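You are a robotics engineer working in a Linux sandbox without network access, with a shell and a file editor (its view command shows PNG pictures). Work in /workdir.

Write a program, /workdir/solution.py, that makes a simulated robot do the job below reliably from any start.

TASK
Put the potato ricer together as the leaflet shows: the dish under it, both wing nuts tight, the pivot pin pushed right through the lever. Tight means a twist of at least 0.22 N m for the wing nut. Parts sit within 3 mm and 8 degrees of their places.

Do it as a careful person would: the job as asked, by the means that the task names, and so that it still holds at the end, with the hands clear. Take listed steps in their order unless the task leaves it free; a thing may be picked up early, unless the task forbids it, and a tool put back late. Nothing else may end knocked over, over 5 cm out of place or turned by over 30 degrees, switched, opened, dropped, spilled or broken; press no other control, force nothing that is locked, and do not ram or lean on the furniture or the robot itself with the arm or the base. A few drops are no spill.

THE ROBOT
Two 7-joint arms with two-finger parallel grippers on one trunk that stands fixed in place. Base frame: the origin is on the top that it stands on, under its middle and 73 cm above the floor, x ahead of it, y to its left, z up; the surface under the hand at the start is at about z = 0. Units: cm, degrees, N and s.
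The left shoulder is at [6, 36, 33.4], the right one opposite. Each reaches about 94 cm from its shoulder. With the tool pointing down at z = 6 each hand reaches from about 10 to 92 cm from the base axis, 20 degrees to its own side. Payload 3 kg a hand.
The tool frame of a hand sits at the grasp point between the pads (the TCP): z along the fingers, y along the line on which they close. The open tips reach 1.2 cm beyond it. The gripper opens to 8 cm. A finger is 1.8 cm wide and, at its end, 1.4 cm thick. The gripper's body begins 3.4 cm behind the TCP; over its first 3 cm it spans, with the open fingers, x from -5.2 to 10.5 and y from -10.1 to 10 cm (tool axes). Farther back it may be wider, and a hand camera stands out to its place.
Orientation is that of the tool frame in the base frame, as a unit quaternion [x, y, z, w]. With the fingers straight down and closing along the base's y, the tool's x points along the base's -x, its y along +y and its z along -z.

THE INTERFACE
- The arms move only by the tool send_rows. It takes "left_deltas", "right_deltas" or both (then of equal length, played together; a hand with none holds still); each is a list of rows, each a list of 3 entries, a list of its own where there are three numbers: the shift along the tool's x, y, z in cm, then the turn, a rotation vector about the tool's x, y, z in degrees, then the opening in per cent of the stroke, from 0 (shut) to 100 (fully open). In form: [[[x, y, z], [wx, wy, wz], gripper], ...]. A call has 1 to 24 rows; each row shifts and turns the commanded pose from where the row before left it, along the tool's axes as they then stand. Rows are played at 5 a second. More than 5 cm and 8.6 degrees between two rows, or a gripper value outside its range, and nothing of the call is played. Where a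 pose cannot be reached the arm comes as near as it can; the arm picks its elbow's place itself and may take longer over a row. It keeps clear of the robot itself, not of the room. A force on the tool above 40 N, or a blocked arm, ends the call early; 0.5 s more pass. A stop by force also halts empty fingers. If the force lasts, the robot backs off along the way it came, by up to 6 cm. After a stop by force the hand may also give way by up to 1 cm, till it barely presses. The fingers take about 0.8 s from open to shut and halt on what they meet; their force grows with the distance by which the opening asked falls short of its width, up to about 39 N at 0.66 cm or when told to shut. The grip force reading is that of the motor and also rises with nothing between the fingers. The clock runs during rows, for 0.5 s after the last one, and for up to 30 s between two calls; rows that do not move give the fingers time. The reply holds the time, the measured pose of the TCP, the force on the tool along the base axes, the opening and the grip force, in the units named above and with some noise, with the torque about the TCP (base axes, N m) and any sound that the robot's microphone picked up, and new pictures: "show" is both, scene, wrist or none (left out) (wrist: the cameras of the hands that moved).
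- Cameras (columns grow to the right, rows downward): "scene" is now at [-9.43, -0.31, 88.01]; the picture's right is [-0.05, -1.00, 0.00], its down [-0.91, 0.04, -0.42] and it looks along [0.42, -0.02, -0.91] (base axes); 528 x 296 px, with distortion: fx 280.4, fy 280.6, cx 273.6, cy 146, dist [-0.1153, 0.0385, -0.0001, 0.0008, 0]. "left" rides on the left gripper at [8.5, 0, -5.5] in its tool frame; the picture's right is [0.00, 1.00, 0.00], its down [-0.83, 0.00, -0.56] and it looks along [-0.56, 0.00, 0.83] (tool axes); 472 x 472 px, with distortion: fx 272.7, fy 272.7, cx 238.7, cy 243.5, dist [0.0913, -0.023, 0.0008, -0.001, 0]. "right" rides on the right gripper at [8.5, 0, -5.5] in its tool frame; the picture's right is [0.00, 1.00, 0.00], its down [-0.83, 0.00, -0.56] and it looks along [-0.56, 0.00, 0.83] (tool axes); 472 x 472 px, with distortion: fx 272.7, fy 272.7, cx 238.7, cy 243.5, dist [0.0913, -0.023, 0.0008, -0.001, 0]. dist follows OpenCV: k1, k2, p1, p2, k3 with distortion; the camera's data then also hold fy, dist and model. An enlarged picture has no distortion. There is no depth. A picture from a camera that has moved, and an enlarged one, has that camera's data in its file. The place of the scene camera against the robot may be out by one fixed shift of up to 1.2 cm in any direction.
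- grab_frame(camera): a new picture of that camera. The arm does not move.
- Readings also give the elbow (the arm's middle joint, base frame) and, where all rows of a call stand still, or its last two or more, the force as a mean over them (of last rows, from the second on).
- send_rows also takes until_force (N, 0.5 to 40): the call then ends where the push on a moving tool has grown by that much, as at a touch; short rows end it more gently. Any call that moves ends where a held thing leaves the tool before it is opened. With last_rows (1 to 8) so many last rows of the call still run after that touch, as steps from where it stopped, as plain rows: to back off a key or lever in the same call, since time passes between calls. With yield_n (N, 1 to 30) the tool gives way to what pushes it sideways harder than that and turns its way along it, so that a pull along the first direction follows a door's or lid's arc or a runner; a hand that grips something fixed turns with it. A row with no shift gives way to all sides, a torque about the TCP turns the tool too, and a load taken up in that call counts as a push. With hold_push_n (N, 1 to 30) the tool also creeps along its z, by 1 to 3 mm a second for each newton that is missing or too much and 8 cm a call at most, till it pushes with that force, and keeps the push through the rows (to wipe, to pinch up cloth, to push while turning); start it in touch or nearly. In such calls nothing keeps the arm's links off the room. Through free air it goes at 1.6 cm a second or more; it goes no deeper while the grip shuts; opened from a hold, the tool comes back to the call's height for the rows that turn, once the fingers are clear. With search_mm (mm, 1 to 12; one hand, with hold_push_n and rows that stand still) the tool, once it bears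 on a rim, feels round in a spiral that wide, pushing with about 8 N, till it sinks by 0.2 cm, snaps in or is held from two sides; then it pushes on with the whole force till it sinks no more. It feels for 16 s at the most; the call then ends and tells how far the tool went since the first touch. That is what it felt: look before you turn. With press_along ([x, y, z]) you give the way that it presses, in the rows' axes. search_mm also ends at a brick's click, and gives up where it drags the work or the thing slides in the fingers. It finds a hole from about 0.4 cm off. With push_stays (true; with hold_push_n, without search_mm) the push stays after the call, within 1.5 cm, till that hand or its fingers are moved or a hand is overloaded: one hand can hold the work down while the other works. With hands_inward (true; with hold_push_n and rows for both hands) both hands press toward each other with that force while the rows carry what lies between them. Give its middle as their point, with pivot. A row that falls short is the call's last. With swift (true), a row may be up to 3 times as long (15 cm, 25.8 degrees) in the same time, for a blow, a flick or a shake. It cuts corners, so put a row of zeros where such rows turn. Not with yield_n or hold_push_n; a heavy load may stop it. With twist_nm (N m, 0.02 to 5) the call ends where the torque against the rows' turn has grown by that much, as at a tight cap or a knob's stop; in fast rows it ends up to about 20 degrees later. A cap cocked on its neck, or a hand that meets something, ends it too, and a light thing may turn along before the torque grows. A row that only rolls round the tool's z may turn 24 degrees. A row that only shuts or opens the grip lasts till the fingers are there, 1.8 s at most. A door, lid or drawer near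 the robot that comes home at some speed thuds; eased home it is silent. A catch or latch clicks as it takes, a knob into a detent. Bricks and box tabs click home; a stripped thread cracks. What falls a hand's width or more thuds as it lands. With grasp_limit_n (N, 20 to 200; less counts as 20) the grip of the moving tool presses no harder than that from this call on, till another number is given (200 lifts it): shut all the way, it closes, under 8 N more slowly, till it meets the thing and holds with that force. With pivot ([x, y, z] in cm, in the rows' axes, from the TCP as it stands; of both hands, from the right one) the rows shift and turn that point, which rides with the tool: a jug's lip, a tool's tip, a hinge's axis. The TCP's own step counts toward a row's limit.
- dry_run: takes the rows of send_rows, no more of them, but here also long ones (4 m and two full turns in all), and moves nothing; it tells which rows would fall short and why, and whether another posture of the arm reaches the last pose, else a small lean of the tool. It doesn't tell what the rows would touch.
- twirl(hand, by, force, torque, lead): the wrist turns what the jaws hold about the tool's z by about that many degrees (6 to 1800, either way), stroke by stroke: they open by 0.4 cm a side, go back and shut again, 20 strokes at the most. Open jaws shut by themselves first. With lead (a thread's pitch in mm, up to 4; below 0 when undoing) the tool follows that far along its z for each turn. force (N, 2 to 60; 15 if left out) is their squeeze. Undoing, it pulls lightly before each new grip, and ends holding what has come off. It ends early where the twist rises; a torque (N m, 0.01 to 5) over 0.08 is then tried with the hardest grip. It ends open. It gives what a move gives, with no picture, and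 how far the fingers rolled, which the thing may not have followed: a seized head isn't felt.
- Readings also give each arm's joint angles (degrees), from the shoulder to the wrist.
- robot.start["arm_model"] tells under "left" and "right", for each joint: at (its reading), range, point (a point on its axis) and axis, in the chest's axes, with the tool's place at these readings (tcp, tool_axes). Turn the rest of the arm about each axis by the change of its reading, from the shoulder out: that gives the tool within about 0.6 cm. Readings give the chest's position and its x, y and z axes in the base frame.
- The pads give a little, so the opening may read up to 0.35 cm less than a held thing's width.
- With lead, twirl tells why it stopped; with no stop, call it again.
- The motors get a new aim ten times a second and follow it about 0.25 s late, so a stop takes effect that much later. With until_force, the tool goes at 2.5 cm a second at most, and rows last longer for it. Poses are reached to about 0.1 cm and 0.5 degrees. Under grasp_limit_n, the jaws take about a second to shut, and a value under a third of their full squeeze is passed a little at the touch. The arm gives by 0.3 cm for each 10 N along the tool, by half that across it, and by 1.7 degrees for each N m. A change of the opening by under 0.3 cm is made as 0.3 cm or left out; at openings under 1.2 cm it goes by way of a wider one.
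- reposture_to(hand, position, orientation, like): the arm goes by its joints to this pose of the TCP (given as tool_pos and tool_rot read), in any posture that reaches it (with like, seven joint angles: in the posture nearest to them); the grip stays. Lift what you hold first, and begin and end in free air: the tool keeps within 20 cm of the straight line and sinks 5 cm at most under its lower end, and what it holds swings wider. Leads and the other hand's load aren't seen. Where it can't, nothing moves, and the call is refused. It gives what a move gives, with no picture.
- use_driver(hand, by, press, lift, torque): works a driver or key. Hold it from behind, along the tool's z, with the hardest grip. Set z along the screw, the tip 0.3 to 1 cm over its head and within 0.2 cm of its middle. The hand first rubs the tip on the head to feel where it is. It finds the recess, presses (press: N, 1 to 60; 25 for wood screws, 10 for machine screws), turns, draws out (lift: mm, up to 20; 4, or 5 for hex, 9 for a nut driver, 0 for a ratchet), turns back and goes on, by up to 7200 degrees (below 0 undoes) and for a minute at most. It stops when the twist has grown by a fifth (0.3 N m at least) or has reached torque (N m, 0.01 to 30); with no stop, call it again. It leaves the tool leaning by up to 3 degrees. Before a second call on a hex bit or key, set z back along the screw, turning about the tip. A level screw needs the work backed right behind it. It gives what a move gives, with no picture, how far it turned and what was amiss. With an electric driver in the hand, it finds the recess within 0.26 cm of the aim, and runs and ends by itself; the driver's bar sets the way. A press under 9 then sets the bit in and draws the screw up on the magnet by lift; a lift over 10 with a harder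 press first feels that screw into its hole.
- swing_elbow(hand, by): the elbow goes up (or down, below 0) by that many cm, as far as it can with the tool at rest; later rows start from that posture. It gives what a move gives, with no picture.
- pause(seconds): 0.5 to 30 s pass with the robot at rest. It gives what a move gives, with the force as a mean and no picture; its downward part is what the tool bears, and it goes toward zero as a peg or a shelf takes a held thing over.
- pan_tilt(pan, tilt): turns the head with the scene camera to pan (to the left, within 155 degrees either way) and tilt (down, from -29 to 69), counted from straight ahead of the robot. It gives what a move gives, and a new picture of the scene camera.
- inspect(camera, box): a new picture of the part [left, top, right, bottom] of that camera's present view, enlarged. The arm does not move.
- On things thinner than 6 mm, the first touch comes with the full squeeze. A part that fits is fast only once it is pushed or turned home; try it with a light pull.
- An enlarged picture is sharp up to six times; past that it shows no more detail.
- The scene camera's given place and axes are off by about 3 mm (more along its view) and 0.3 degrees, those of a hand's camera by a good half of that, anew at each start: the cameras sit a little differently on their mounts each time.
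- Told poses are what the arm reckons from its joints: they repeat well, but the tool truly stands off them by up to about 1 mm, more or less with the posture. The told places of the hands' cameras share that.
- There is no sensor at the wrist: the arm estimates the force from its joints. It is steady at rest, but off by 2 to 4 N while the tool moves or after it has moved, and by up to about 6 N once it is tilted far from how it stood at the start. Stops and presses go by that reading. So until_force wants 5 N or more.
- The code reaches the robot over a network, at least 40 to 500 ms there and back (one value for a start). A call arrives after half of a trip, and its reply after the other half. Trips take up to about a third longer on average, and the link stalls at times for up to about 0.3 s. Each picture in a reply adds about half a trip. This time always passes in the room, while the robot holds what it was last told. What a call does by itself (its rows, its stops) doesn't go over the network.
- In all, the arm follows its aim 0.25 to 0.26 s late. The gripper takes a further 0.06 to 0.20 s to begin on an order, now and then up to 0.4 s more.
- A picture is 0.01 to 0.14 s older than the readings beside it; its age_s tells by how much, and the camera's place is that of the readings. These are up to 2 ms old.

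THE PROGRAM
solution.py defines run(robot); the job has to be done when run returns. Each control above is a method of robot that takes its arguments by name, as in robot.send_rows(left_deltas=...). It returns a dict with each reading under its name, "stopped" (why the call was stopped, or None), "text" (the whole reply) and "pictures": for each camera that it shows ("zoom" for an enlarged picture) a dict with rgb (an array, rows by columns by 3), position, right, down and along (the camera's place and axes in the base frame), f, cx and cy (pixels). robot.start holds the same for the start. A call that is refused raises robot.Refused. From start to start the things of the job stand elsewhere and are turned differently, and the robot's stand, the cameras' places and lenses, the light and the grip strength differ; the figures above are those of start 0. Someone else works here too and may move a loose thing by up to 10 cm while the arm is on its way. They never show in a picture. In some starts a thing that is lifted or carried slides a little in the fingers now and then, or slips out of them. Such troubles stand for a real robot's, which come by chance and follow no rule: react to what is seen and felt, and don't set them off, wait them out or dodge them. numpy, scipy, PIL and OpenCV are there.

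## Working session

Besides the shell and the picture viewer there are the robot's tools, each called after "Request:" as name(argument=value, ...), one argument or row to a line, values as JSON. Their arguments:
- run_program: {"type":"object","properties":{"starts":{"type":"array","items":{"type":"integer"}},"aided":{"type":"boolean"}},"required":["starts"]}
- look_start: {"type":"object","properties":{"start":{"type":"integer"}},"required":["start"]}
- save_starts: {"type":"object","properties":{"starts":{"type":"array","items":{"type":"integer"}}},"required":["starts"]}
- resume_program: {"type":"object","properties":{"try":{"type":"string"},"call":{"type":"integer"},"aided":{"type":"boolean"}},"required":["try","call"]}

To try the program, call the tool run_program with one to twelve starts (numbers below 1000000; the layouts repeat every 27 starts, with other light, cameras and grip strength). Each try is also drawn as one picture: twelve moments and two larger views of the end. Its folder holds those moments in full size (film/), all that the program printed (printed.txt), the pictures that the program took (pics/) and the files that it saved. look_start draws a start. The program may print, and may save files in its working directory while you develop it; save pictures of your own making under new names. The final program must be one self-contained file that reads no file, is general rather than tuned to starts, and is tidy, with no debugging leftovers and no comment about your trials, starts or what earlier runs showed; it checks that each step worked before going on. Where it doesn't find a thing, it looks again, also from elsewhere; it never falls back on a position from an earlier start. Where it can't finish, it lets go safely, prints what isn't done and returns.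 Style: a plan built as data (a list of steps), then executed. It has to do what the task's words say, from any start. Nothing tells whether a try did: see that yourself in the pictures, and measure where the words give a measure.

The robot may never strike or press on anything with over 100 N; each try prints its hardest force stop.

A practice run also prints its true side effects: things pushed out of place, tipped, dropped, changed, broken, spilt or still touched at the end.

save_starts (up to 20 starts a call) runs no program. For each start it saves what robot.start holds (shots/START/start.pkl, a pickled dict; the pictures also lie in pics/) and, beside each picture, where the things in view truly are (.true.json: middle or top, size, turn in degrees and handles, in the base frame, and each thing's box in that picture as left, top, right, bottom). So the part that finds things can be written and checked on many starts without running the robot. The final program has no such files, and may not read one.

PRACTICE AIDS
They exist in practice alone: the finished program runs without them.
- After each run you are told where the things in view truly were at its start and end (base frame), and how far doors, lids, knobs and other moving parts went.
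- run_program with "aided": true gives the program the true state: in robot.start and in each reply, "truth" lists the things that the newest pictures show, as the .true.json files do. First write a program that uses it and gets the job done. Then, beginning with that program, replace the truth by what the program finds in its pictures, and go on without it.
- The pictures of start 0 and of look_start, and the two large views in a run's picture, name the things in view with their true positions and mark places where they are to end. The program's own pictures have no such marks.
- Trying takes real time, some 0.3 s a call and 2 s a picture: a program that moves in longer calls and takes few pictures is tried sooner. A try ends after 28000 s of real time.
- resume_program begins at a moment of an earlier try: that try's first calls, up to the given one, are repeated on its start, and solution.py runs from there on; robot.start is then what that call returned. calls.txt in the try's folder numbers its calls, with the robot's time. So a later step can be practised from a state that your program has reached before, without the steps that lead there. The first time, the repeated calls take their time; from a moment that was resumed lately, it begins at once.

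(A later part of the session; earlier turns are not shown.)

```bash
cd /workdir && cat dev/src/g_robot.py dev/src/h_eyes.py
```

```text
# ---------------------------------------------------------------- the robot

class Body:
    """The link to the robot, with its latest readings."""

    def __init__(self, robot, room):
        self.robot, self.room = robot, room
        self.readings = {}
        self.note(robot.start)
        self.lenses = dict(robot.start["pictures"])

    def note(self, reply):
        self.readings.update(reply)
        self.room.joints = {side: np.array(self.readings[side + "_joint angles"]) for side in SIDES}

    def call(self, control, **arguments):
        try:
            reply = getattr(self.robot, control)(**arguments)
        except self.robot.Refused as refusal:
            raise Trouble(f"{control} was refused: {refusal}") from refusal
        self.note(reply)
        return reply

    def zoom(self, camera, pixels):
        """An enlarged picture of the part of a camera's view that holds these pixels."""
        size = np.array(self.lenses[camera]["rgb"].shape[1::-1])
        low, high = pixels.min(0).clip(0, size), pixels.max(0).clip(0, size)
        span = size * np.clip(((high - low) / size).max(), 1 / 6, 1)
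        corner = np.clip((low + high - span) / 2, 0, size - span)
        box = np.r_[corner, corner + span].round().astype(int).tolist()
        return self.call("inspect", camera=camera, box=box)["pictures"]["zoom"]


class Arm:
    """One arm with its gripper and camera."""

    def __init__(self, body, side):
        self.body, self.room, self.side = body, body.room, side
        self.opening = FULL_OPENING
        self.mount = MOUNT
        self.held, self.hold, self.grasp = None, None, None
        self.way_out = 0.0

    def reading(self, name):
        return self.body.readings[f"{self.side}_{name}"]

    @property
    def pose(self):
        return frame(self.reading("tool_pos"), Rotation.from_quat(self.reading("tool_rot")).as_matrix())

    @property
    def joints(self):
        return self.room.joints[self.side]

    @property
    def width(self):
        return self.reading("gripper_width")

    def row(self, step=np.zeros(6)):
        return [step[:3].tolist(), step[3:].tolist(), 100 * float(self.opening) / FULL_OPENING]

    def rows(self, start, end, stride):
        size, angle = apart(start, end)
        count = max(1, int(np.ceil(max(size / stride, angle / 8))))
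        poses = [between(start, end, index / count) for index in range(count + 1)]
        return [self.row(untwist(inverse(first) @ second)) for first, second in zip(poses, poses[1:])]

    def send(self, rows, **options):
        """Play rows; tells whether they were stopped."""
        for first in range(0, len(rows), 24):
            reply = self.body.call("send_rows", **{self.side + "_deltas": rows[first:first + 24]}, **options)
            self.check_hold()
            if reply["stopped"]:
                return True
        return False

    def check_hold(self):
        thing = self.held
        if thing:
            thing.pose = self.pose @ self.hold
            if self.width < 0.4 * self.grasp.width:
                self.held, thing.lost = None, True
                raise Trouble(f"the {thing.name} slipped out of the {self.side} hand")

    def attempt(self, *goals, stride=4.0, **options):
        """Go through goals in straight lines; tells whether the tool got there unhindered."""
        poses = [self.pose, *goals]
        stopped = self.send([row for leg in zip(poses, poses[1:]) for row in self.rows(*leg, stride)], **options)
        size, angle = apart(self.pose, goals[-1])
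        return not stopped and size < 0.8 and angle < 3

    def move(self, *goals, **options):
        if not self.attempt(*goals, **options):
            raise Trouble(f"the {self.side} hand was held up")

    def grip(self, opening, **options):
        self.opening = opening
        self.send([self.row()], **options)

    def roll(self, angle, stride, lead=0.0, **options):
        """Turn about the tool's z, advancing by lead for each full turn; tells whether that was stopped."""
        count = max(1, int(np.ceil(abs(angle) / stride)))
        return self.send([self.row(np.array([0, 0, lead / 360, 0, 0, 1]) * angle / count)] * count, **options)

    def swing(self, joints):
        """Go to a posture through free air."""
        self.withdraw()
        if np.abs(joints - self.joints).max() < 1:
            return
        load = carry(self.hold, self.held.model.cloud[::8]) if self.held else np.zeros((0, 3))
        space = Space(self.room, self.side, [self.held], other_rests=False)
        for posture in space.route(self.joints, joints, load):
            pose = tool_pose(self.side, posture)
            reply = self.body.call("reposture_to", hand=self.side, position=pose[:3, 3].tolist(), like=posture.tolist(),
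                                   orientation=Rotation.from_matrix(pose[:3, :3]).as_quat().tolist())
            self.check_hold()
            if reply["stopped"] or apart(self.pose, pose)[0] > 1.5:
                raise Trouble(f"the {self.side} arm was held up")

    def enter(self, way, short=1):
        """Go along a way from above, all but its last poses."""
        self.swing(way.posture)
        self.way_out = way.poses[0][2, 3]
        self.move(*way.poses[:-short])

    def withdraw(self):
        """Go straight up to where the hand came down from."""
        rise, self.way_out = self.way_out - self.pose[2, 3], 0.0
        if rise > 0.5:
            self.attempt(shift(z=min(rise, 1.5)) @ self.pose, shift(z=rise) @ self.pose, stride=3)

    def rest(self):
        if np.abs(self.joints - REST).max() > 8:
            self.swing(REST)

    def view(self):
        """The whole view of the hand's camera, without a new picture."""
        pose = self.pose @ self.mount
        hand = [block(*box, pose=self.pose) for box in finger_boxes(self.width) + HAND_BOXES[:1]]
        return View(self.body.lenses[self.side], pose, self.room.screens(pose[:3, 3]), hand)

    def look(self, points, border=0.0):
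        """A picture by the hand's camera, enlarged to these points and a border round them."""
        wide = self.view()
        around = np.vstack([points + border * way for way in (X, -X, Y, -Y)])
        return View(self.body.zoom(self.side, wide.project(around)), wide.pose, wide.balls, wide.hand)

    def calibrate(self):
        """Find how the camera sits on the hand, from where it shows the pads."""
        self.grip(3.0)
        pads = Model([block((-0.9, 0.9), sorted((side * (self.width / 2 + inner), side * (self.width / 2 + outer))),
                            (-0.6, 0.92), "black")
                      for side in (-1, 1) for inner, outer in ((0.02, 0.95), (0.95, 1.42))])
        thing = Thing("pads", self.pose, pads)
        view = self.look(thing.cloud(), 0.7)
        view.hand = ()
        pose, score = fit(view, thing, [], (0.7, 0.7, 0.7, 0), np.array([1, 1, 1, 1e-3, 1e-3, 1e-3]))
        self.mount = inverse(pose) @ self.pose @ self.mount
        print("mount", self.side, (self.mount - MOUNT)[:3, 3], round(score, 2))  # DEBUG


# ---------------------------------------------------------------- looking

KIT = ["stand", "dish", "bridge", "cradle", "lever", "pin", "plunger", "sieve", "barrel", "spacer", "spacer", "nut", "nut"]
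TABLE = ((-8, -85), (90, 85))
LOOKOUTS = [(16, 58), (16, -58), (12, 10), (40, 30), (40, -30), (12, -10)]
LOOKOUT_HEIGHT = 42.0
IN_HAND = np.array([0.4, 0.4, 0.12, 1.2, 1.2, 5])
ON_STAND = np.array([0.4, 0.4, 0.1, 0.2, 0.2, 1.5])


class Eyes:
    """Keeps the places of the things up to date."""

    def __init__(self, body, arms):
        self.body, self.room, self.arms = body, body.room, arms
        self.mistaken = []

    def mosaic(self, camera, wide, low, high):
        """A plan view of a rectangle of the table, put together from enlarged pictures."""
        pixels = wide.project(grid(*zip(low, high), [0]))
        first, last = pixels.min(0).clip(0, wide.size), pixels.max(0).clip(0, wide.size)
        span = wide.size * wide.focus[0] / (480 + 4.2 * wide.eye[2])
        counts = np.ceil((last - first) / span / 0.95).clip(1).astype(int)
        corners = grid(*(np.linspace(*each) for each in zip(first, last - span, counts)))
        tiles = [View(self.body.zoom(camera, np.array([corner, corner + span])), wide.pose, wide.balls, wide.hand)
                 for corner in corners]
        return plan_view(tiles, low, high, 9)

    def overview(self):
        """The table as the head's camera sees it."""
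        for arm in self.arms.values():
            arm.rest()
        picture = self.body.lenses["scene"] = self.body.call("pan_tilt", pan=0, tilt=64)["pictures"]["scene"]
        return self.mosaic("scene", View(picture, balls=self.room.screens(np.array(picture["position"]))), *TABLE)

    def lookout(self, x, y):
        """The table round a spot as a hand's camera sees it from high up; None if no hand gets there."""
        arm = self.arms["left" if y > 0 else "right"]
        space, target, options = Space(self.room, arm.side), np.array([x, y, 0]), []
        for yaw, bearing, back in itertools.product(range(0, 360, 30), range(-90, 31, 30), (12, 20)):
            eye = target + rotation(Z, bearing * np.sign(y)) @ X * back + LOOKOUT_HEIGHT * Z
            along = unit(target - eye)
            right = unit(np.cross(along, rotation(Z, yaw) @ X))
            camera = frame(eye, np.array([right, np.cross(along, right), along]).T)
            options.append(space.follow([camera @ inverse(MOUNT)], FULL_OPENING, REST))
        way = cheapest(options)
        if way is None:
            return None
        arm.swing(way.posture)
        view = self.mosaic(arm.side, arm.view(), (x - 25, y - 30), (x + 25, y + 30))
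        arm.rest()
        return view

    def add(self, views, name):
        pose = identify(views, name, self.room.present() + self.mistaken)
        if pose is not None:
            self.room.things.append(Thing(name, pose))
        return pose is not None

    def survey(self):
        """Find the leaflets, the kit and the free places on the table."""
        self.room.things = []
        views = [self.overview()]
        if not any([self.add(views, "leaflet") for _ in range(2)]):
            raise Trouble("the leaflet was not found")
        missing = KIT
        for count, spot in enumerate(LOOKOUTS, 1):
            views += filter(None, [self.lookout(*spot)])
            if count >= 2:
                missing = [name for name in missing if not self.add(views, name)]
            if not missing:
                self.room.clutter, self.room.unusable = chart(views, self.room.things)
                return
        raise Trouble("not found: " + ", ".join(missing))

    def seek(self, thing):
        """Find a part that is not where it was thought to be."""
        spots = sorted(LOOKOUTS, key=lambda spot: length(spot - thing.pose[:2, 3]))
        views = [self.overview()]
        for count, spot in enumerate(spots, 1):
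            views += filter(None, [self.lookout(*spot)])
            pose = identify(views, thing.name, self.room.present() + self.mistaken)
            if pose is not None:
                self.room.put(thing, pose)
                return
        raise Trouble(f"the {thing.name} was not found")

    def locate(self, arm, thing):
        """Find a part on the table exactly, from close above where it was thought to be."""
        spot, reach = thing.pose[:2, 3], 11 + thing.model.radius
        picture = arm.look(grid(*zip(spot - reach, spot + reach), [0]))
        view = plan_view([picture], spot - reach, spot + reach, 12)
        others = self.room.present(thing)
        for each in others:
            if each in self.room.loose() and length(each.pose[:2, 3] - spot) < reach:
                pose, score = fit(view, each, others + [thing], (1.6, 1.6, 0, 0), ON_TABLE)
                each.pose = level(pose) if score > 0.2 else each.pose
        pose = identify([view], thing.name, others)
        if pose is None:
            thing.lost = True
            raise Trouble(f"the {thing.name} is not where it was thought to be")
        thing.pose = thing.nearest(pose, thing.pose)
        pose, score = fit(arm.look(thing.cloud(), 1), thing, others, (0.4, 0.4, 0, 3 * bool(thing.model.symmetry)), ON_TABLE)
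        self.room.put(thing, level(pose))
        note("located", thing, score)  # DEBUG

    def gauge_hold(self, arm):
        """Measure how the held part sits in the fingers."""
        thing, jaws = arm.held, arm.pose @ turn(X, 90)
        inside = inverse(jaws) @ thing.pose
        shape = Thing(thing.name, jaws, thing.model.moved(inside))
        pose, score = fit(arm.look(thing.cloud(), 1), shape, [], (0.7, 0.7, 0.2, 6), IN_HAND)
        print("hold", thing.name, untwist(inverse(jaws) @ pose), round(score, 2))  # DEBUG
        thing.pose = pose @ inside
        arm.hold = inverse(arm.pose) @ thing.pose
        note("held", thing, score)  # DEBUG

    def gauge_stand(self, arm, guide):
        """Correct the place of the stand, and of all that is on it, by one part of it."""
        view = arm.look(guide.cloud(), 1)
        others = [each for each in self.room.present(guide) if each.name != "stand"]
        pose, score = fit(view, guide, others, (0.7, 0.7, 0, 2 * bool(guide.model.symmetry)), ON_STAND)
        print("guide", guide.name, untwist(inverse(guide.pose) @ pose), round(score, 2))  # DEBUG
        if score > 0.1:
            self.room.move_stand(level(pose) @ inverse(level(guide.pose)))
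        note("stand", self.room.stand, score)  # DEBUG

    def gauge_nut(self, arm, nut):
        """Measure where a wing nut sits on its stud, and how it is turned."""
        view, doubt = arm.look(nut.cloud(), 1), np.array([0.2, 0.2, 0.5, 0.5, 0.5, 20])
        fits = [fit(view, Thing("nut", nut.pose @ turn(Z, yaw)), [], (0.3, 0.3, 0.9, 16), doubt) for yaw in range(0, 180, 30)]
        pose, score = max(fits, key=lambda each: each[1])
        print("nut", untwist(inverse(nut.pose) @ pose), np.array([each[1] for each in fits]))  # DEBUG
        nut.pose = shift(z=pose[2, 3]) @ level(pose)
        note("nut", nut, score)  # DEBUG

    def check_seat(self, arm, thing, tilt):
        """Make sure that a part that was let go sits where it should."""
        view = arm.look(thing.cloud(), 1)
        pose, score = fit(view, thing, self.room.present(), (0.6, 0.6, 0.6, 0), np.array([0.3, 0.3, 0.3, tilt, tilt, 2]))
        print("seat", thing.name, untwist(inverse(thing.pose) @ pose), round(score, 2))  # DEBUG
        note("seated", thing, score)  # DEBUG
```

```bash
cd /workdir && cat dev/src/i_hands.py dev/src/j_job.py
```

```text
# ---------------------------------------------------------------- carrying

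Grasp = namedtuple("Grasp", "cost pose width opening")
Goal = namedtuple("Goal", "poses hover")
Carry = namedtuple("Carry", "cost side grasp way")
TOUCH = 7.0
TIP_GAP = 0.1
PITCHES = (0, -15, 15, -30, 30, -45, 45, -60, 60)
NOWHERE = np.zeros((0, 3))


def off_table(pose, opening):
    """A tool pose, raised as far as the fingertips need."""
    return shift(z=max(0, TIP_GAP - tip_height(pose, opening))) @ pose


@functools.lru_cache(None)
def grasps(name):
    """The ways to hold a part, the handiest first."""
    model, found = MODELS[name], []
    for cost, yaw, point, lean, width, opening in GRIPS[name]:
        flips = (0,) if model.symmetry != 1 and not any(point[:2]) else (0, 180)
        for flip, pitch in itertools.product(flips, PITCHES):
            pose = turn(Z, yaw) @ frame(point) @ turn(X, lean) @ DOWN @ turn(Z, flip) @ turn(Y, pitch)
            pose = off_table(pose, opening) if abs(lean) < 45 else pose
            if box_gap(HAND_BOXES, carry(inverse(pose), model.cloud)).min() > 0.25:
                found.append(Grasp(cost + 2 * (pitch / 15) ** 2, pose, width, opening))
    return sorted(found, key=lambda grasp: grasp.cost)


def stances(thing, grasp):
    """The tool poses in which a part can be gripped from above as it lies, each with the part's pose in the hand."""
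    found = []
    flips = [np.eye(4)] + [flip for name, flip in FLIPS.items() if name == thing.name]
    for pose in (each for flip in flips for each in thing.alike(thing.pose @ flip)):
        exact = pose @ grasp.pose
        if exact[2, 2] < -0.4 and abs(exact[2, 1]) < 0.42:
            end = off_table(exact, grasp.opening)
            passing = (shift(z=rise) @ end for rise in (0, 1, 2, 3))
            if end[2, 3] < exact[2, 3] + 0.8 and (tilt_of(pose) < 20 or all(
                    box_gap(finger_boxes(grasp.opening), carry(inverse(each), thing.cloud())).min() > 0.1
                    for each in passing)):
                found.append((end, inverse(end) @ pose))
    return found


def reach_penalty(points, near=36.0, far=68.0):
    """By how much points on the table lie out of the easy reach of both arms."""
    radii = [length((points - SHOULDER * MIRROR[side])[..., :2]) for side in SIDES]
    return sum(np.clip(near - radius, 0, None) + np.clip(radius - far, 0, None) for radius in radii)


class Hands:
    """Picks parts up and puts them down."""

    def __init__(self, room, arms, eyes):
        self.room, self.arms, self.eyes = room, arms, eyes

    def holder(self):
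        return next((arm for arm in self.arms.values() if arm.held), None)

    def plan(self, thing, goal, skip=()):
        """The arm, grasp and way down that serve best to take a part and bring it to its goal, if any; or None."""
        spaces = {side: Space(self.room, side, [thing, *skip]) for side in SIDES}
        best = Carry(np.inf, None, None, None)
        for grasp, side in itertools.product(grasps(thing.name), SIDES):
            if grasp.cost + 2 >= best.cost:
                break
            ends = [end for end, _ in stances(thing, grasp)]
            hover = 5.5 + max([0] + [thing.cloud()[:, 2].max() - end[2, 3] for end in ends])
            there = spaces[side].from_above(ends, hover, grasp.opening)
            if there and grasp.cost + there.cost < best.cost:
                back = there._replace(cost=0) if goal is None else spaces[side].from_above(
                    [pose @ grasp.pose for pose in goal.poses], goal.hover, grasp.opening)
                if back and grasp.cost + there.cost + back.cost < best.cost:
                    best = Carry(grasp.cost + there.cost + back.cost, side, grasp, there)
        print("plan", thing.name, best.side, round(best.cost, 1), best.grasp and best.grasp.cost)  # DEBUG
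        return best if best.side else None

    def aim(self, thing, goal):
        """Bring a hand right over a part: the arm, its grasp and its stance; None if there is no way."""
        for _ in range(6):
            if thing.lost:
                self.eyes.seek(thing)
            plan = self.plan(thing, goal)
            if plan is None:
                return None
            arm, grasp, (*_, above, planned) = self.arms[plan.side], plan.grasp, plan.way.poses
            self.arms[other(arm.side)].rest()
            arm.enter(plan.way, grasp.opening)
            self.eyes.locate(arm, thing)
            for end, hold in stances(thing, grasp):
                poses = [shift(z=above[2, 3] - planned[2, 3]) @ end, end]
                if np.less(apart(planned, end), (2.5, 9)).all() and Space(self.room, arm.side, [thing]).follow(
                        poses, grasp.opening):
                    arm.move(poses[0])
                    return arm, grasp, (end, hold)
        raise Trouble(f"found no way to take the {thing.name}")

    def close_on(self, arm, thing, grasp, end):
        arm.task = end
        if not arm.attempt(end, stride=0.5, until_force=10) and arm.pose[2, 3] > end[2, 3] + 0.25:
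            raise Trouble(f"the fingers met something on the way to the {thing.name}")
        arm.grasp = grasp
        arm.grip(0)
        print("grip", thing.name, arm.width, arm.reading("finger_force"))  # DEBUG
        if abs(arm.width - grasp.width) > min(0.6, 0.6 * grasp.width):
            arm.grip(grasp.opening)
            raise Trouble(f"the fingers did not close properly on the {thing.name}")

    def take(self, thing, goal):
        """Pick a part up so that it can be brought to its goal: the arm that holds it, or None if none can."""
        aimed = self.aim(thing, goal)
        if aimed is None:
            return None
        arm, grasp, (end, hold) = aimed
        self.close_on(arm, thing, grasp, end)
        arm.held, arm.hold = thing, hold
        arm.withdraw()
        self.eyes.gauge_hold(arm)
        return arm

    def bring(self, arm, goal):
        """Bring the held part to hover over its goal; tells whether there is a way."""
        for _ in range(3):
            way = Space(self.room, arm.side, [arm.held]).from_above(
                [pose @ inverse(arm.hold) for pose in goal.poses], goal.hover, arm.grasp.opening)
            if way is None:
                return False
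            arm.enter(way, 0)
            if self.eyes.gauge_hold(arm):
                return True
        raise Trouble(f"the {arm.held.name} does not stay still in the fingers")

    def lower(self, arm, seat, entry):
        """Lower the held part to its seat, gently from the height of entry over it on; tells how far it stayed short."""
        end = arm.held.nearest(seat, arm.held.pose) @ inverse(arm.hold)
        arm.move(shift(z=entry + 0.5) @ end, stride=1)
        short = np.inf
        while short > 0.3 and arm.pose[2, 3] - end[2, 3] < short - 0.3:
            short = arm.pose[2, 3] - end[2, 3]
            arm.attempt(shift(z=short) @ end, shift(z=-0.25) @ end, stride=0.3, until_force=TOUCH)
            print("lower", arm.held.name, (arm.pose - end)[:3, 3], arm.reading("wrist_force"))  # DEBUG
            if arm.pose[2, 3] - end[2, 3] < 0.3:
                break
        return arm.pose[2, 3] - end[2, 3]

    def let_go(self, arm, pose):
        thing, arm.held = arm.held, None
        thing.pose = thing.nearest(pose, thing.pose)
        arm.grip(arm.grasp.opening)
        arm.move(shift(z=4) @ arm.pose if abs(arm.pose[2, 1]) < 0.5 else arm.pose @ shift(z=-4), stride=1)

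    def free_places(self, thing, keep_clear):
        """Upright poses on the table where a part is out of the way and in easy reach, the best first."""
        taken = np.vstack([self.room.unusable, keep_clear, FIXTURES.cloud]
                          + [each.cloud() for each in self.room.present(thing)])
        tree = cKDTree(taken[:, :2])
        spots = grid(np.arange(8.0, 62, 2), np.arange(-50.0, 51, 2), [0])
        spots = spots[(self.room.wall_gap(spots) > 8 + thing.model.radius) & (tree.query(spots[:, :2])[0] > 3)]
        turns = range(0, 360 // thing.model.symmetry, 45) if thing.model.symmetry else [0]
        poses = [flat(x, y, yaw_of(thing.pose) + yaw) for x, y, _ in spots for yaw in turns]
        gaps = np.array([tree.query(carry(pose, thing.model.cloud[::5])[:, :2])[0].min() for pose in poses])
        places = np.array(poses)[:, :3, 3]
        costs = (reach_penalty(places) + 2 * np.clip(6 - gaps, 0, None) + length(places - thing.pose[:3, 3]) / 30
                 + np.clip(22 - length(places - self.room.stand.pose[:3, 3]), 0, None) / 2)
        chosen = []
        for index in np.argsort(costs):
            if gaps[index] > 2.5 and all(max(np.divide(apart(poses[index], each), (6, 60))) > 1 for each in chosen):
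                chosen.append(poses[index])
                if len(chosen) == 8:
                    break
        return chosen

    def uncover(self, thing, keep_clear):
        """Move the neighbours that keep the hands from a part."""
        if thing.lost:
            self.eyes.seek(thing)
        near = sorted((each for each in self.room.loose() if each is not thing and not each.lost),
                      key=lambda each: length(each.pose[:3, 3] - thing.pose[:3, 3]))[:4]
        sets = (group for count in range(3) for group in itertools.combinations(near, count))
        for group in sets:
            if self.plan(thing, None, group) and all(self.plan(each, None) for each in group):
                for each in group:
                    self.put_aside(each, np.vstack([keep_clear, carry(level(thing.pose), circle(10, 0, 2)[:, :3])]))
                return
        raise Trouble(f"no hand can get at the {thing.name}")

    def put_aside(self, thing, keep_clear=NOWHERE):
        """Stand a part on a free spot of the table."""
        if not self.holder():
            self.uncover(thing, keep_clear)
        for place in self.free_places(thing, keep_clear):
            goal = Goal(thing.alike(place), 4.0)
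            arm = self.holder() or self.take(thing, goal)
            if arm and self.bring(arm, goal):
                if self.lower(arm, place, 0.5) < 0.5:
                    self.let_go(arm, place)
                    print("aside", thing.name, place[:2, 3])  # DEBUG
                    return
                arm.withdraw()
        raise Trouble(f"found no place to put the {thing.name} down")

    def fetch(self, thing, goal):
        """Bring a part to hover over its goal, by way of the table if it takes another grasp: the arm that holds it."""
        for _ in range(3):
            arm = self.holder() or self.take(thing, goal)
            if arm and self.bring(arm, goal):
                return arm
            self.put_aside(thing)
        raise Trouble(f"found no way to bring the {thing.name} to its place")


# ---------------------------------------------------------------- the steps

Site = namedtuple("Site", "cost post path in_way")
Stroke = namedtuple("Stroke", "cost side way")
THREAD_PITCH = 0.125
TRIES = 5


def trail(pose, post, goal):
    """The poses that the stand goes through when it is drawn by one post, trailing on its far edge."""
    lead, tail, poses = carry(pose, post * X), carry(pose, -np.sign(post) * 9.5 * X), [pose]
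    for point in np.linspace(lead, goal, 2 + int(length(goal - lead) / 2))[1:]:
        heading = unit(point - tail)
        tail = point - heading * (POST + 9.5)
        along = heading * np.sign(post)
        poses.append(flat(*(point - heading * POST)[:2], np.degrees(np.arctan2(along[1], along[0]))))
    return poses


def footprint(path):
    plate = grid(np.linspace(-9.5, 9.5, 14), np.linspace(-5.75, 5.75, 9), [0])
    return np.vstack([carry(pose, plate) for pose in path])


class Job:
    """The steps of the assembly."""

    def __init__(self, robot):
        self.room = Room()
        self.body = Body(robot, self.room)
        self.arms = {side: Arm(self.body, side) for side in SIDES}
        self.eyes = Eyes(self.body, self.arms)
        self.hands = Hands(self.room, self.arms, self.eyes)

    def get_ready(self):
        """Take the hands up and out of the way, and check their cameras."""
        for side, arm in self.arms.items():
            out = (arm.pose[:3, 3] - SHOULDER * MIRROR[side]) * (1, 1, 0)
            raised = shift(z=40 - arm.pose[2, 3]) @ arm.pose
            arm.attempt(raised, frame(unit(out) * min(0, 45 - length(out))) @ raised)
        for arm in sorted(self.arms.values(), key=lambda each: abs(each.pose[1, 3])):
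            arm.rest()
            arm.calibrate()

    def survey(self):
        self.eyes.survey()

    def sites(self):
        """The places to which the stand could be drawn, the best first."""
        stand, found = self.room.stand, []
        fixed = cKDTree(np.vstack([self.room.clutter, MAST[:5, :3]]
                                  + [each.cloud() for each in self.room.named("leaflet")])[:, :2])
        for post, bend, distance in itertools.product((-POST, POST), range(-40, 41, 10), range(0, 40, 2)):
            goal = carry(stand.pose, post * X + np.sign(post) * distance * rotation(Z, bend) @ X)
            path = trail(stand.pose, post, goal) if distance else [stand.pose]
            swept = cKDTree(footprint(path)[:, :2])
            if not distance or fixed.query(swept.data)[0].min() > 3:
                in_way = [each for each in self.room.loose()
                          if distance and swept.query(each.cloud()[:, :2])[0].min() < 1.6]
                x = path[-1][0, 3]
                cost = (reach_penalty(carry(path[-1], np.outer((-POST, POST), X))).sum() + 4 * len(in_way)
                        + 1.5 * max(0, 25 - x, x - 31) + abs(bend) / 20 + distance / 20)
                found.append(Site(cost, post, path, in_way))
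        return sorted(found, key=lambda site: site.cost)

    def place_stand(self):
        """Draw the stand to where both hands can work on it, clearing its way first."""
        stand = self.room.stand
        if self.hands.holder():
            self.hands.put_aside(self.hands.holder().held)
        for _ in range(12):
            site = self.sites()[0]
            print("site", round(site.cost, 1), site.path[-1][:2, 3], round(yaw_of(site.path[-1])), [each.name for each in site.in_way])  # DEBUG
            if site.in_way:
                nearest = min(site.in_way, key=lambda each: length(each.pose[:2, 3] - site.path[-1][:2, 3]))
                self.hands.put_aside(nearest, footprint([shift(x, y) @ pose for pose in site.path
                                                         for x, y in ((-2, 0), (2, 0), (0, -2), (0, 2))]))
            elif self.draw_stand(site):
                stand.pose = stand.nearest(stand.pose, self.room.named("leaflet")[0].pose @ turn(Z, 0))
                return
        raise Trouble("the stand could not be brought within reach")

    def draw_stand(self, site):
        """Take the stand by a stud and draw it along; False if it first turns out to stand elsewhere."""
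        stand, options = self.room.stand, []
        for side, flip, pitch in itertools.product(SIDES, (90, 270), PITCHES[:5]):
            grip = shift(site.post, 0, STUD_HEIGHT - 0.8) @ turn(Z, flip) @ DOWN @ turn(Y, pitch)
            poses = [shift(z=7) @ stand.pose @ grip] + [pose @ grip for pose in site.path[::3] + site.path[-1:]]
            way = Space(self.room, side, [stand]).follow(poses, 3.5)
            options.append(way and Carry(way.cost + (pitch / 10) ** 2, side, Grasp(0, grip, 0.75, 3.5), way))
        plan = cheapest(options)
        if plan is None:
            raise Trouble("no hand reaches the stand")
        arm, expected = self.arms[plan.side], stand.pose
        self.arms[other(arm.side)].rest()
        arm.opening = plan.grasp.opening
        arm.enter(plan.way, len(plan.way.poses) - 1)
        self.eyes.locate(arm, stand)
        if apart(expected, stand.pose)[0] > 2:
            return False
        if len(site.path) > 1:
            change = stand.pose @ inverse(expected)
            end = stand.pose @ plan.grasp.pose
            arm.move(shift(z=7) @ end)
            self.hands.close_on(arm, stand, plan.grasp, end)
            path = [change @ pose for pose in site.path]
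            arm.attempt(*[shift(z=0.8) @ pose @ plan.grasp.pose for pose in path], path[-1] @ plan.grasp.pose, stride=1)
            stand.pose = level(arm.pose @ inverse(plan.grasp.pose))
            arm.grip(plan.grasp.opening)
            arm.withdraw()
            self.eyes.locate(arm, stand)
            return apart(path[-1], stand.pose)[0] < 4
        return True

    def guide(self, name, seat):
        """What to aim by: a part of the assembly, or the tops of the posts."""
        if name == "post":
            return Thing(name, self.room.stand.pose @ shift(*seat[:2, 3]))
        return Thing(name, self.room.stand.pose) if name == "posts" else self.room.named(name)[0]

    def next_part(self, name, seat):
        holder, place = self.hands.holder(), carry(self.room.stand.pose, seat[:3, 3])
        return holder.held if holder else min((each for each in self.room.loose() if each.name == name),
                                              key=lambda each: length(each.pose[:3, 3] - place))

    def fit_part(self, name, seat, entry, guide, fall=0.0, tilt=2.0):
        """Lower a part on to its seat; it first meets the others at the height of entry, and may slide the last bit."""
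        stand, thing = self.room.stand, self.next_part(name, seat)
        release = shift(z=fall) @ seat
        depth = entry - release[2, 3]
        arm = self.hands.fetch(thing, Goal(thing.alike(stand.pose @ release), depth + 2.2))
        for _ in range(3):
            hover = arm.pose
            self.eyes.gauge_hold(arm)
            self.eyes.gauge_stand(arm, self.guide(guide, seat))
            if self.hands.lower(arm, stand.pose @ release, depth) < 0.25:
                self.hands.let_go(arm, stand.pose @ seat)
                self.eyes.check_seat(arm, thing, tilt)
                thing.fitted = True
                return
            arm.move(shift(z=hover[2, 3] - arm.pose[2, 3]) @ arm.pose, stride=1)
        raise Trouble(f"the {name} does not go down to its seat")

    def tighten(self, post):
        """Turn the wing nut on a post down, half a turn at a time, until it is tight."""
        stand = self.room.stand
        nut = min(self.room.named("nut"), key=lambda each: length(each.pose[:2, 3] - (stand.pose @ post)[:2, 3]))
        grasp, options = grasps("nut")[0], []
        for side, yaw in itertools.product(SIDES, range(0, 360, 20)):
            first = nut.pose @ turn(Z, yaw) @ grasp.pose
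            poses = [shift(z=7) @ first] + [first @ turn(Z, roll) for roll in range(0, 211, 30)]
            way = Space(self.room, side, [nut]).follow(poses, 4.8, self.room.joints[side])
            options.append(way and Stroke(way.cost, side, way))
        plan = cheapest(options)
        if plan is None:
            raise Trouble("no hand can turn the wing nut")
        arm, first = self.arms[plan.side], plan.way.poses[1]
        self.arms[other(arm.side)].rest()
        arm.opening = 4.8
        arm.enter(plan.way, len(plan.way.poses) - 1)
        arm.move(shift(z=4) @ first)
        self.eyes.gauge_nut(arm, nut)
        roll = yaw_of(inverse(first) @ nut.pose @ grasp.pose) % 180
        end = frame(carry(nut.pose, grasp.pose[:3, 3]), first[:3, :3])
        arm.move(*[shift(z=4) @ end @ turn(Z, angle) for angle in (roll / 2, roll)])
        self.hands.close_on(arm, nut, grasp, end @ turn(Z, roll))
        for count in range(24):
            stopped = arm.roll(180 - roll, 22.5, THREAD_PITCH, twist_nm=0.3)
            print("stroke", count, stopped, arm.pose[:3, 3], arm.reading("moment"), arm.reading("wrist_force"), arm.width)  # DEBUG
            if stopped:
                arm.roll(-15, 5)
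                tight = arm.roll(45, 2.5, twist_nm=0.5)
                self.body.call("pause", seconds=0.5)  # DEBUG
                print("top up", tight, arm.reading("moment"), arm.width)  # DEBUG
                if tight:
                    arm.roll(-15, 5)
                    arm.grip(4.8)
                    self.body.call("pause", seconds=0.5)  # DEBUG
                    print("free", arm.reading("moment"))  # DEBUG
                    arm.move(shift(z=4) @ arm.pose, stride=1)
                    self.eyes.gauge_nut(arm, nut)
                    return
            roll = (yaw_of(inverse(end) @ arm.pose) + 45) % 360 - 45
            arm.grip(4.8)
            if roll > 150:
                arm.roll(-180, 22.5)
                roll -= 180
            arm.grip(0)
        raise Trouble("the wing nut does not get tight")

    def push_pin(self):
        """Push the pin through the bridge's cheeks and the lever's eye."""
        bridge, seat = self.room.named("bridge")[0], PIVOT @ shift(1.17, 0, -1)
        pin = self.next_part("pin", seat)
        arm = self.hands.fetch(pin, Goal([bridge.pose @ seat @ shift(3)], 2.5))
        for _ in range(3):
            hover = arm.pose
            self.eyes.gauge_hold(arm)
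            self.eyes.gauge_stand(arm, bridge)
            end = bridge.pose @ seat @ inverse(arm.hold)
            start, beyond = (frame(bridge.pose[:3, 0] * out) @ end for out in (2.9, -0.3))
            arm.move(start, stride=1)
            arm.attempt(start, beyond, stride=0.15, until_force=TOUCH)
            short = (arm.pose - end)[:3, 3] @ bridge.pose[:3, 0]
            print("pin", short, arm.reading("wrist_force"))  # DEBUG
            if short < 1.2:
                self.hands.let_go(arm, bridge.pose @ seat @ shift(short))
                self.eyes.check_seat(arm, pin, 2)
                pin.fitted = True
                return
            arm.move(start, hover, stride=1)
        raise Trouble("the pin does not go into its hole")

    def clear_hands(self):
        for arm in self.arms.values():
            arm.rest()

    def perform(self, action, arguments):
        """Do one step, beginning it anew after trouble."""
        for left in range(TRIES - 1, -1, -1):
            try:
                return action(self, **arguments)
            except Trouble as trouble:
                if not left:
                    raise
                print(f"Trying again: {trouble}.")
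                for arm in self.arms.values():
                    with contextlib.suppress(Trouble):
                        if not arm.held:
                            arm.grip(max(arm.opening, arm.width + 2))
                        arm.withdraw()

    def give_up(self):
        """Put down what is held, and take the hands away."""
        with contextlib.suppress(Trouble):
            if self.hands.holder():
                self.hands.put_aside(self.hands.holder().held)
        with contextlib.suppress(Trouble):
            self.clear_hands()


# ---------------------------------------------------------------- the plan

Step = namedtuple("Step", "title action arguments")


def fitting(title, name, seat, entry, guide, **more):
    return Step(title, Job.fit_part, dict(name=name, seat=seat, entry=entry, guide=guide, **more))


PLAN = [
    Step("get ready", Job.get_ready, {}),
    Step("find the parts", Job.survey, {}),
    Step("set the stand within reach", Job.place_stand, {}),
    fitting("put the dish in its ring", "dish", shift(z=1.5), 1.8, "stand"),
    fitting("slip on the first spacer", "spacer", POSTS[0] @ shift(z=1.5), STUD_HEIGHT, "post", fall=9.3),
    fitting("slip on the second spacer", "spacer", POSTS[1] @ shift(z=1.5), STUD_HEIGHT, "post", fall=9.3),
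    fitting("slide the cradle down the posts", "cradle", shift(z=7.0), STUD_HEIGHT, "posts"),
    fitting("put the sieve in the cradle", "sieve", shift(z=7.3), 8.0, "cradle"),
    fitting("put the barrel in the sieve", "barrel", shift(z=7.6), 9.3, "sieve"),
    fitting("put the plunger in the barrel", "plunger", shift(z=7.6), 13.6, "barrel"),
    fitting("put the bridge on the posts", "bridge", shift(z=SHOULDER_HEIGHT), 18.5, "posts", tilt=6.0),
    fitting("put on the first wing nut", "nut", POSTS[0] @ shift(z=17.55), STUD_HEIGHT, "post"),
    Step("tighten the first wing nut", Job.tighten, dict(post=POSTS[0])),
    fitting("put on the second wing nut", "nut", POSTS[1] @ shift(z=17.55), STUD_HEIGHT, "post"),
    Step("tighten the second wing nut", Job.tighten, dict(post=POSTS[1])),
    fitting("lay the lever in the bridge", "lever", shift(z=SHOULDER_HEIGHT) @ PIVOT @ inverse(LEVER_EYE), 20.6, "bridge"),
    Step("push the pivot pin through", Job.push_pin, {}),
    Step("take the hands away", Job.clear_hands, {}),
]


def run(robot):
    job = Job(robot)
    for index, step in enumerate(PLAN):
        print("==", step.title, job.body.readings["time"], mark())  # DEBUG
        try:
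            job.perform(step.action, step.arguments)
        except Trouble as trouble:
            job.give_up()
            print(f"Stopped because {trouble}. Not done: {'; '.join(each.title for each in PLAN[index:])}.")
            return
    print("The potato ricer is put together.")
```

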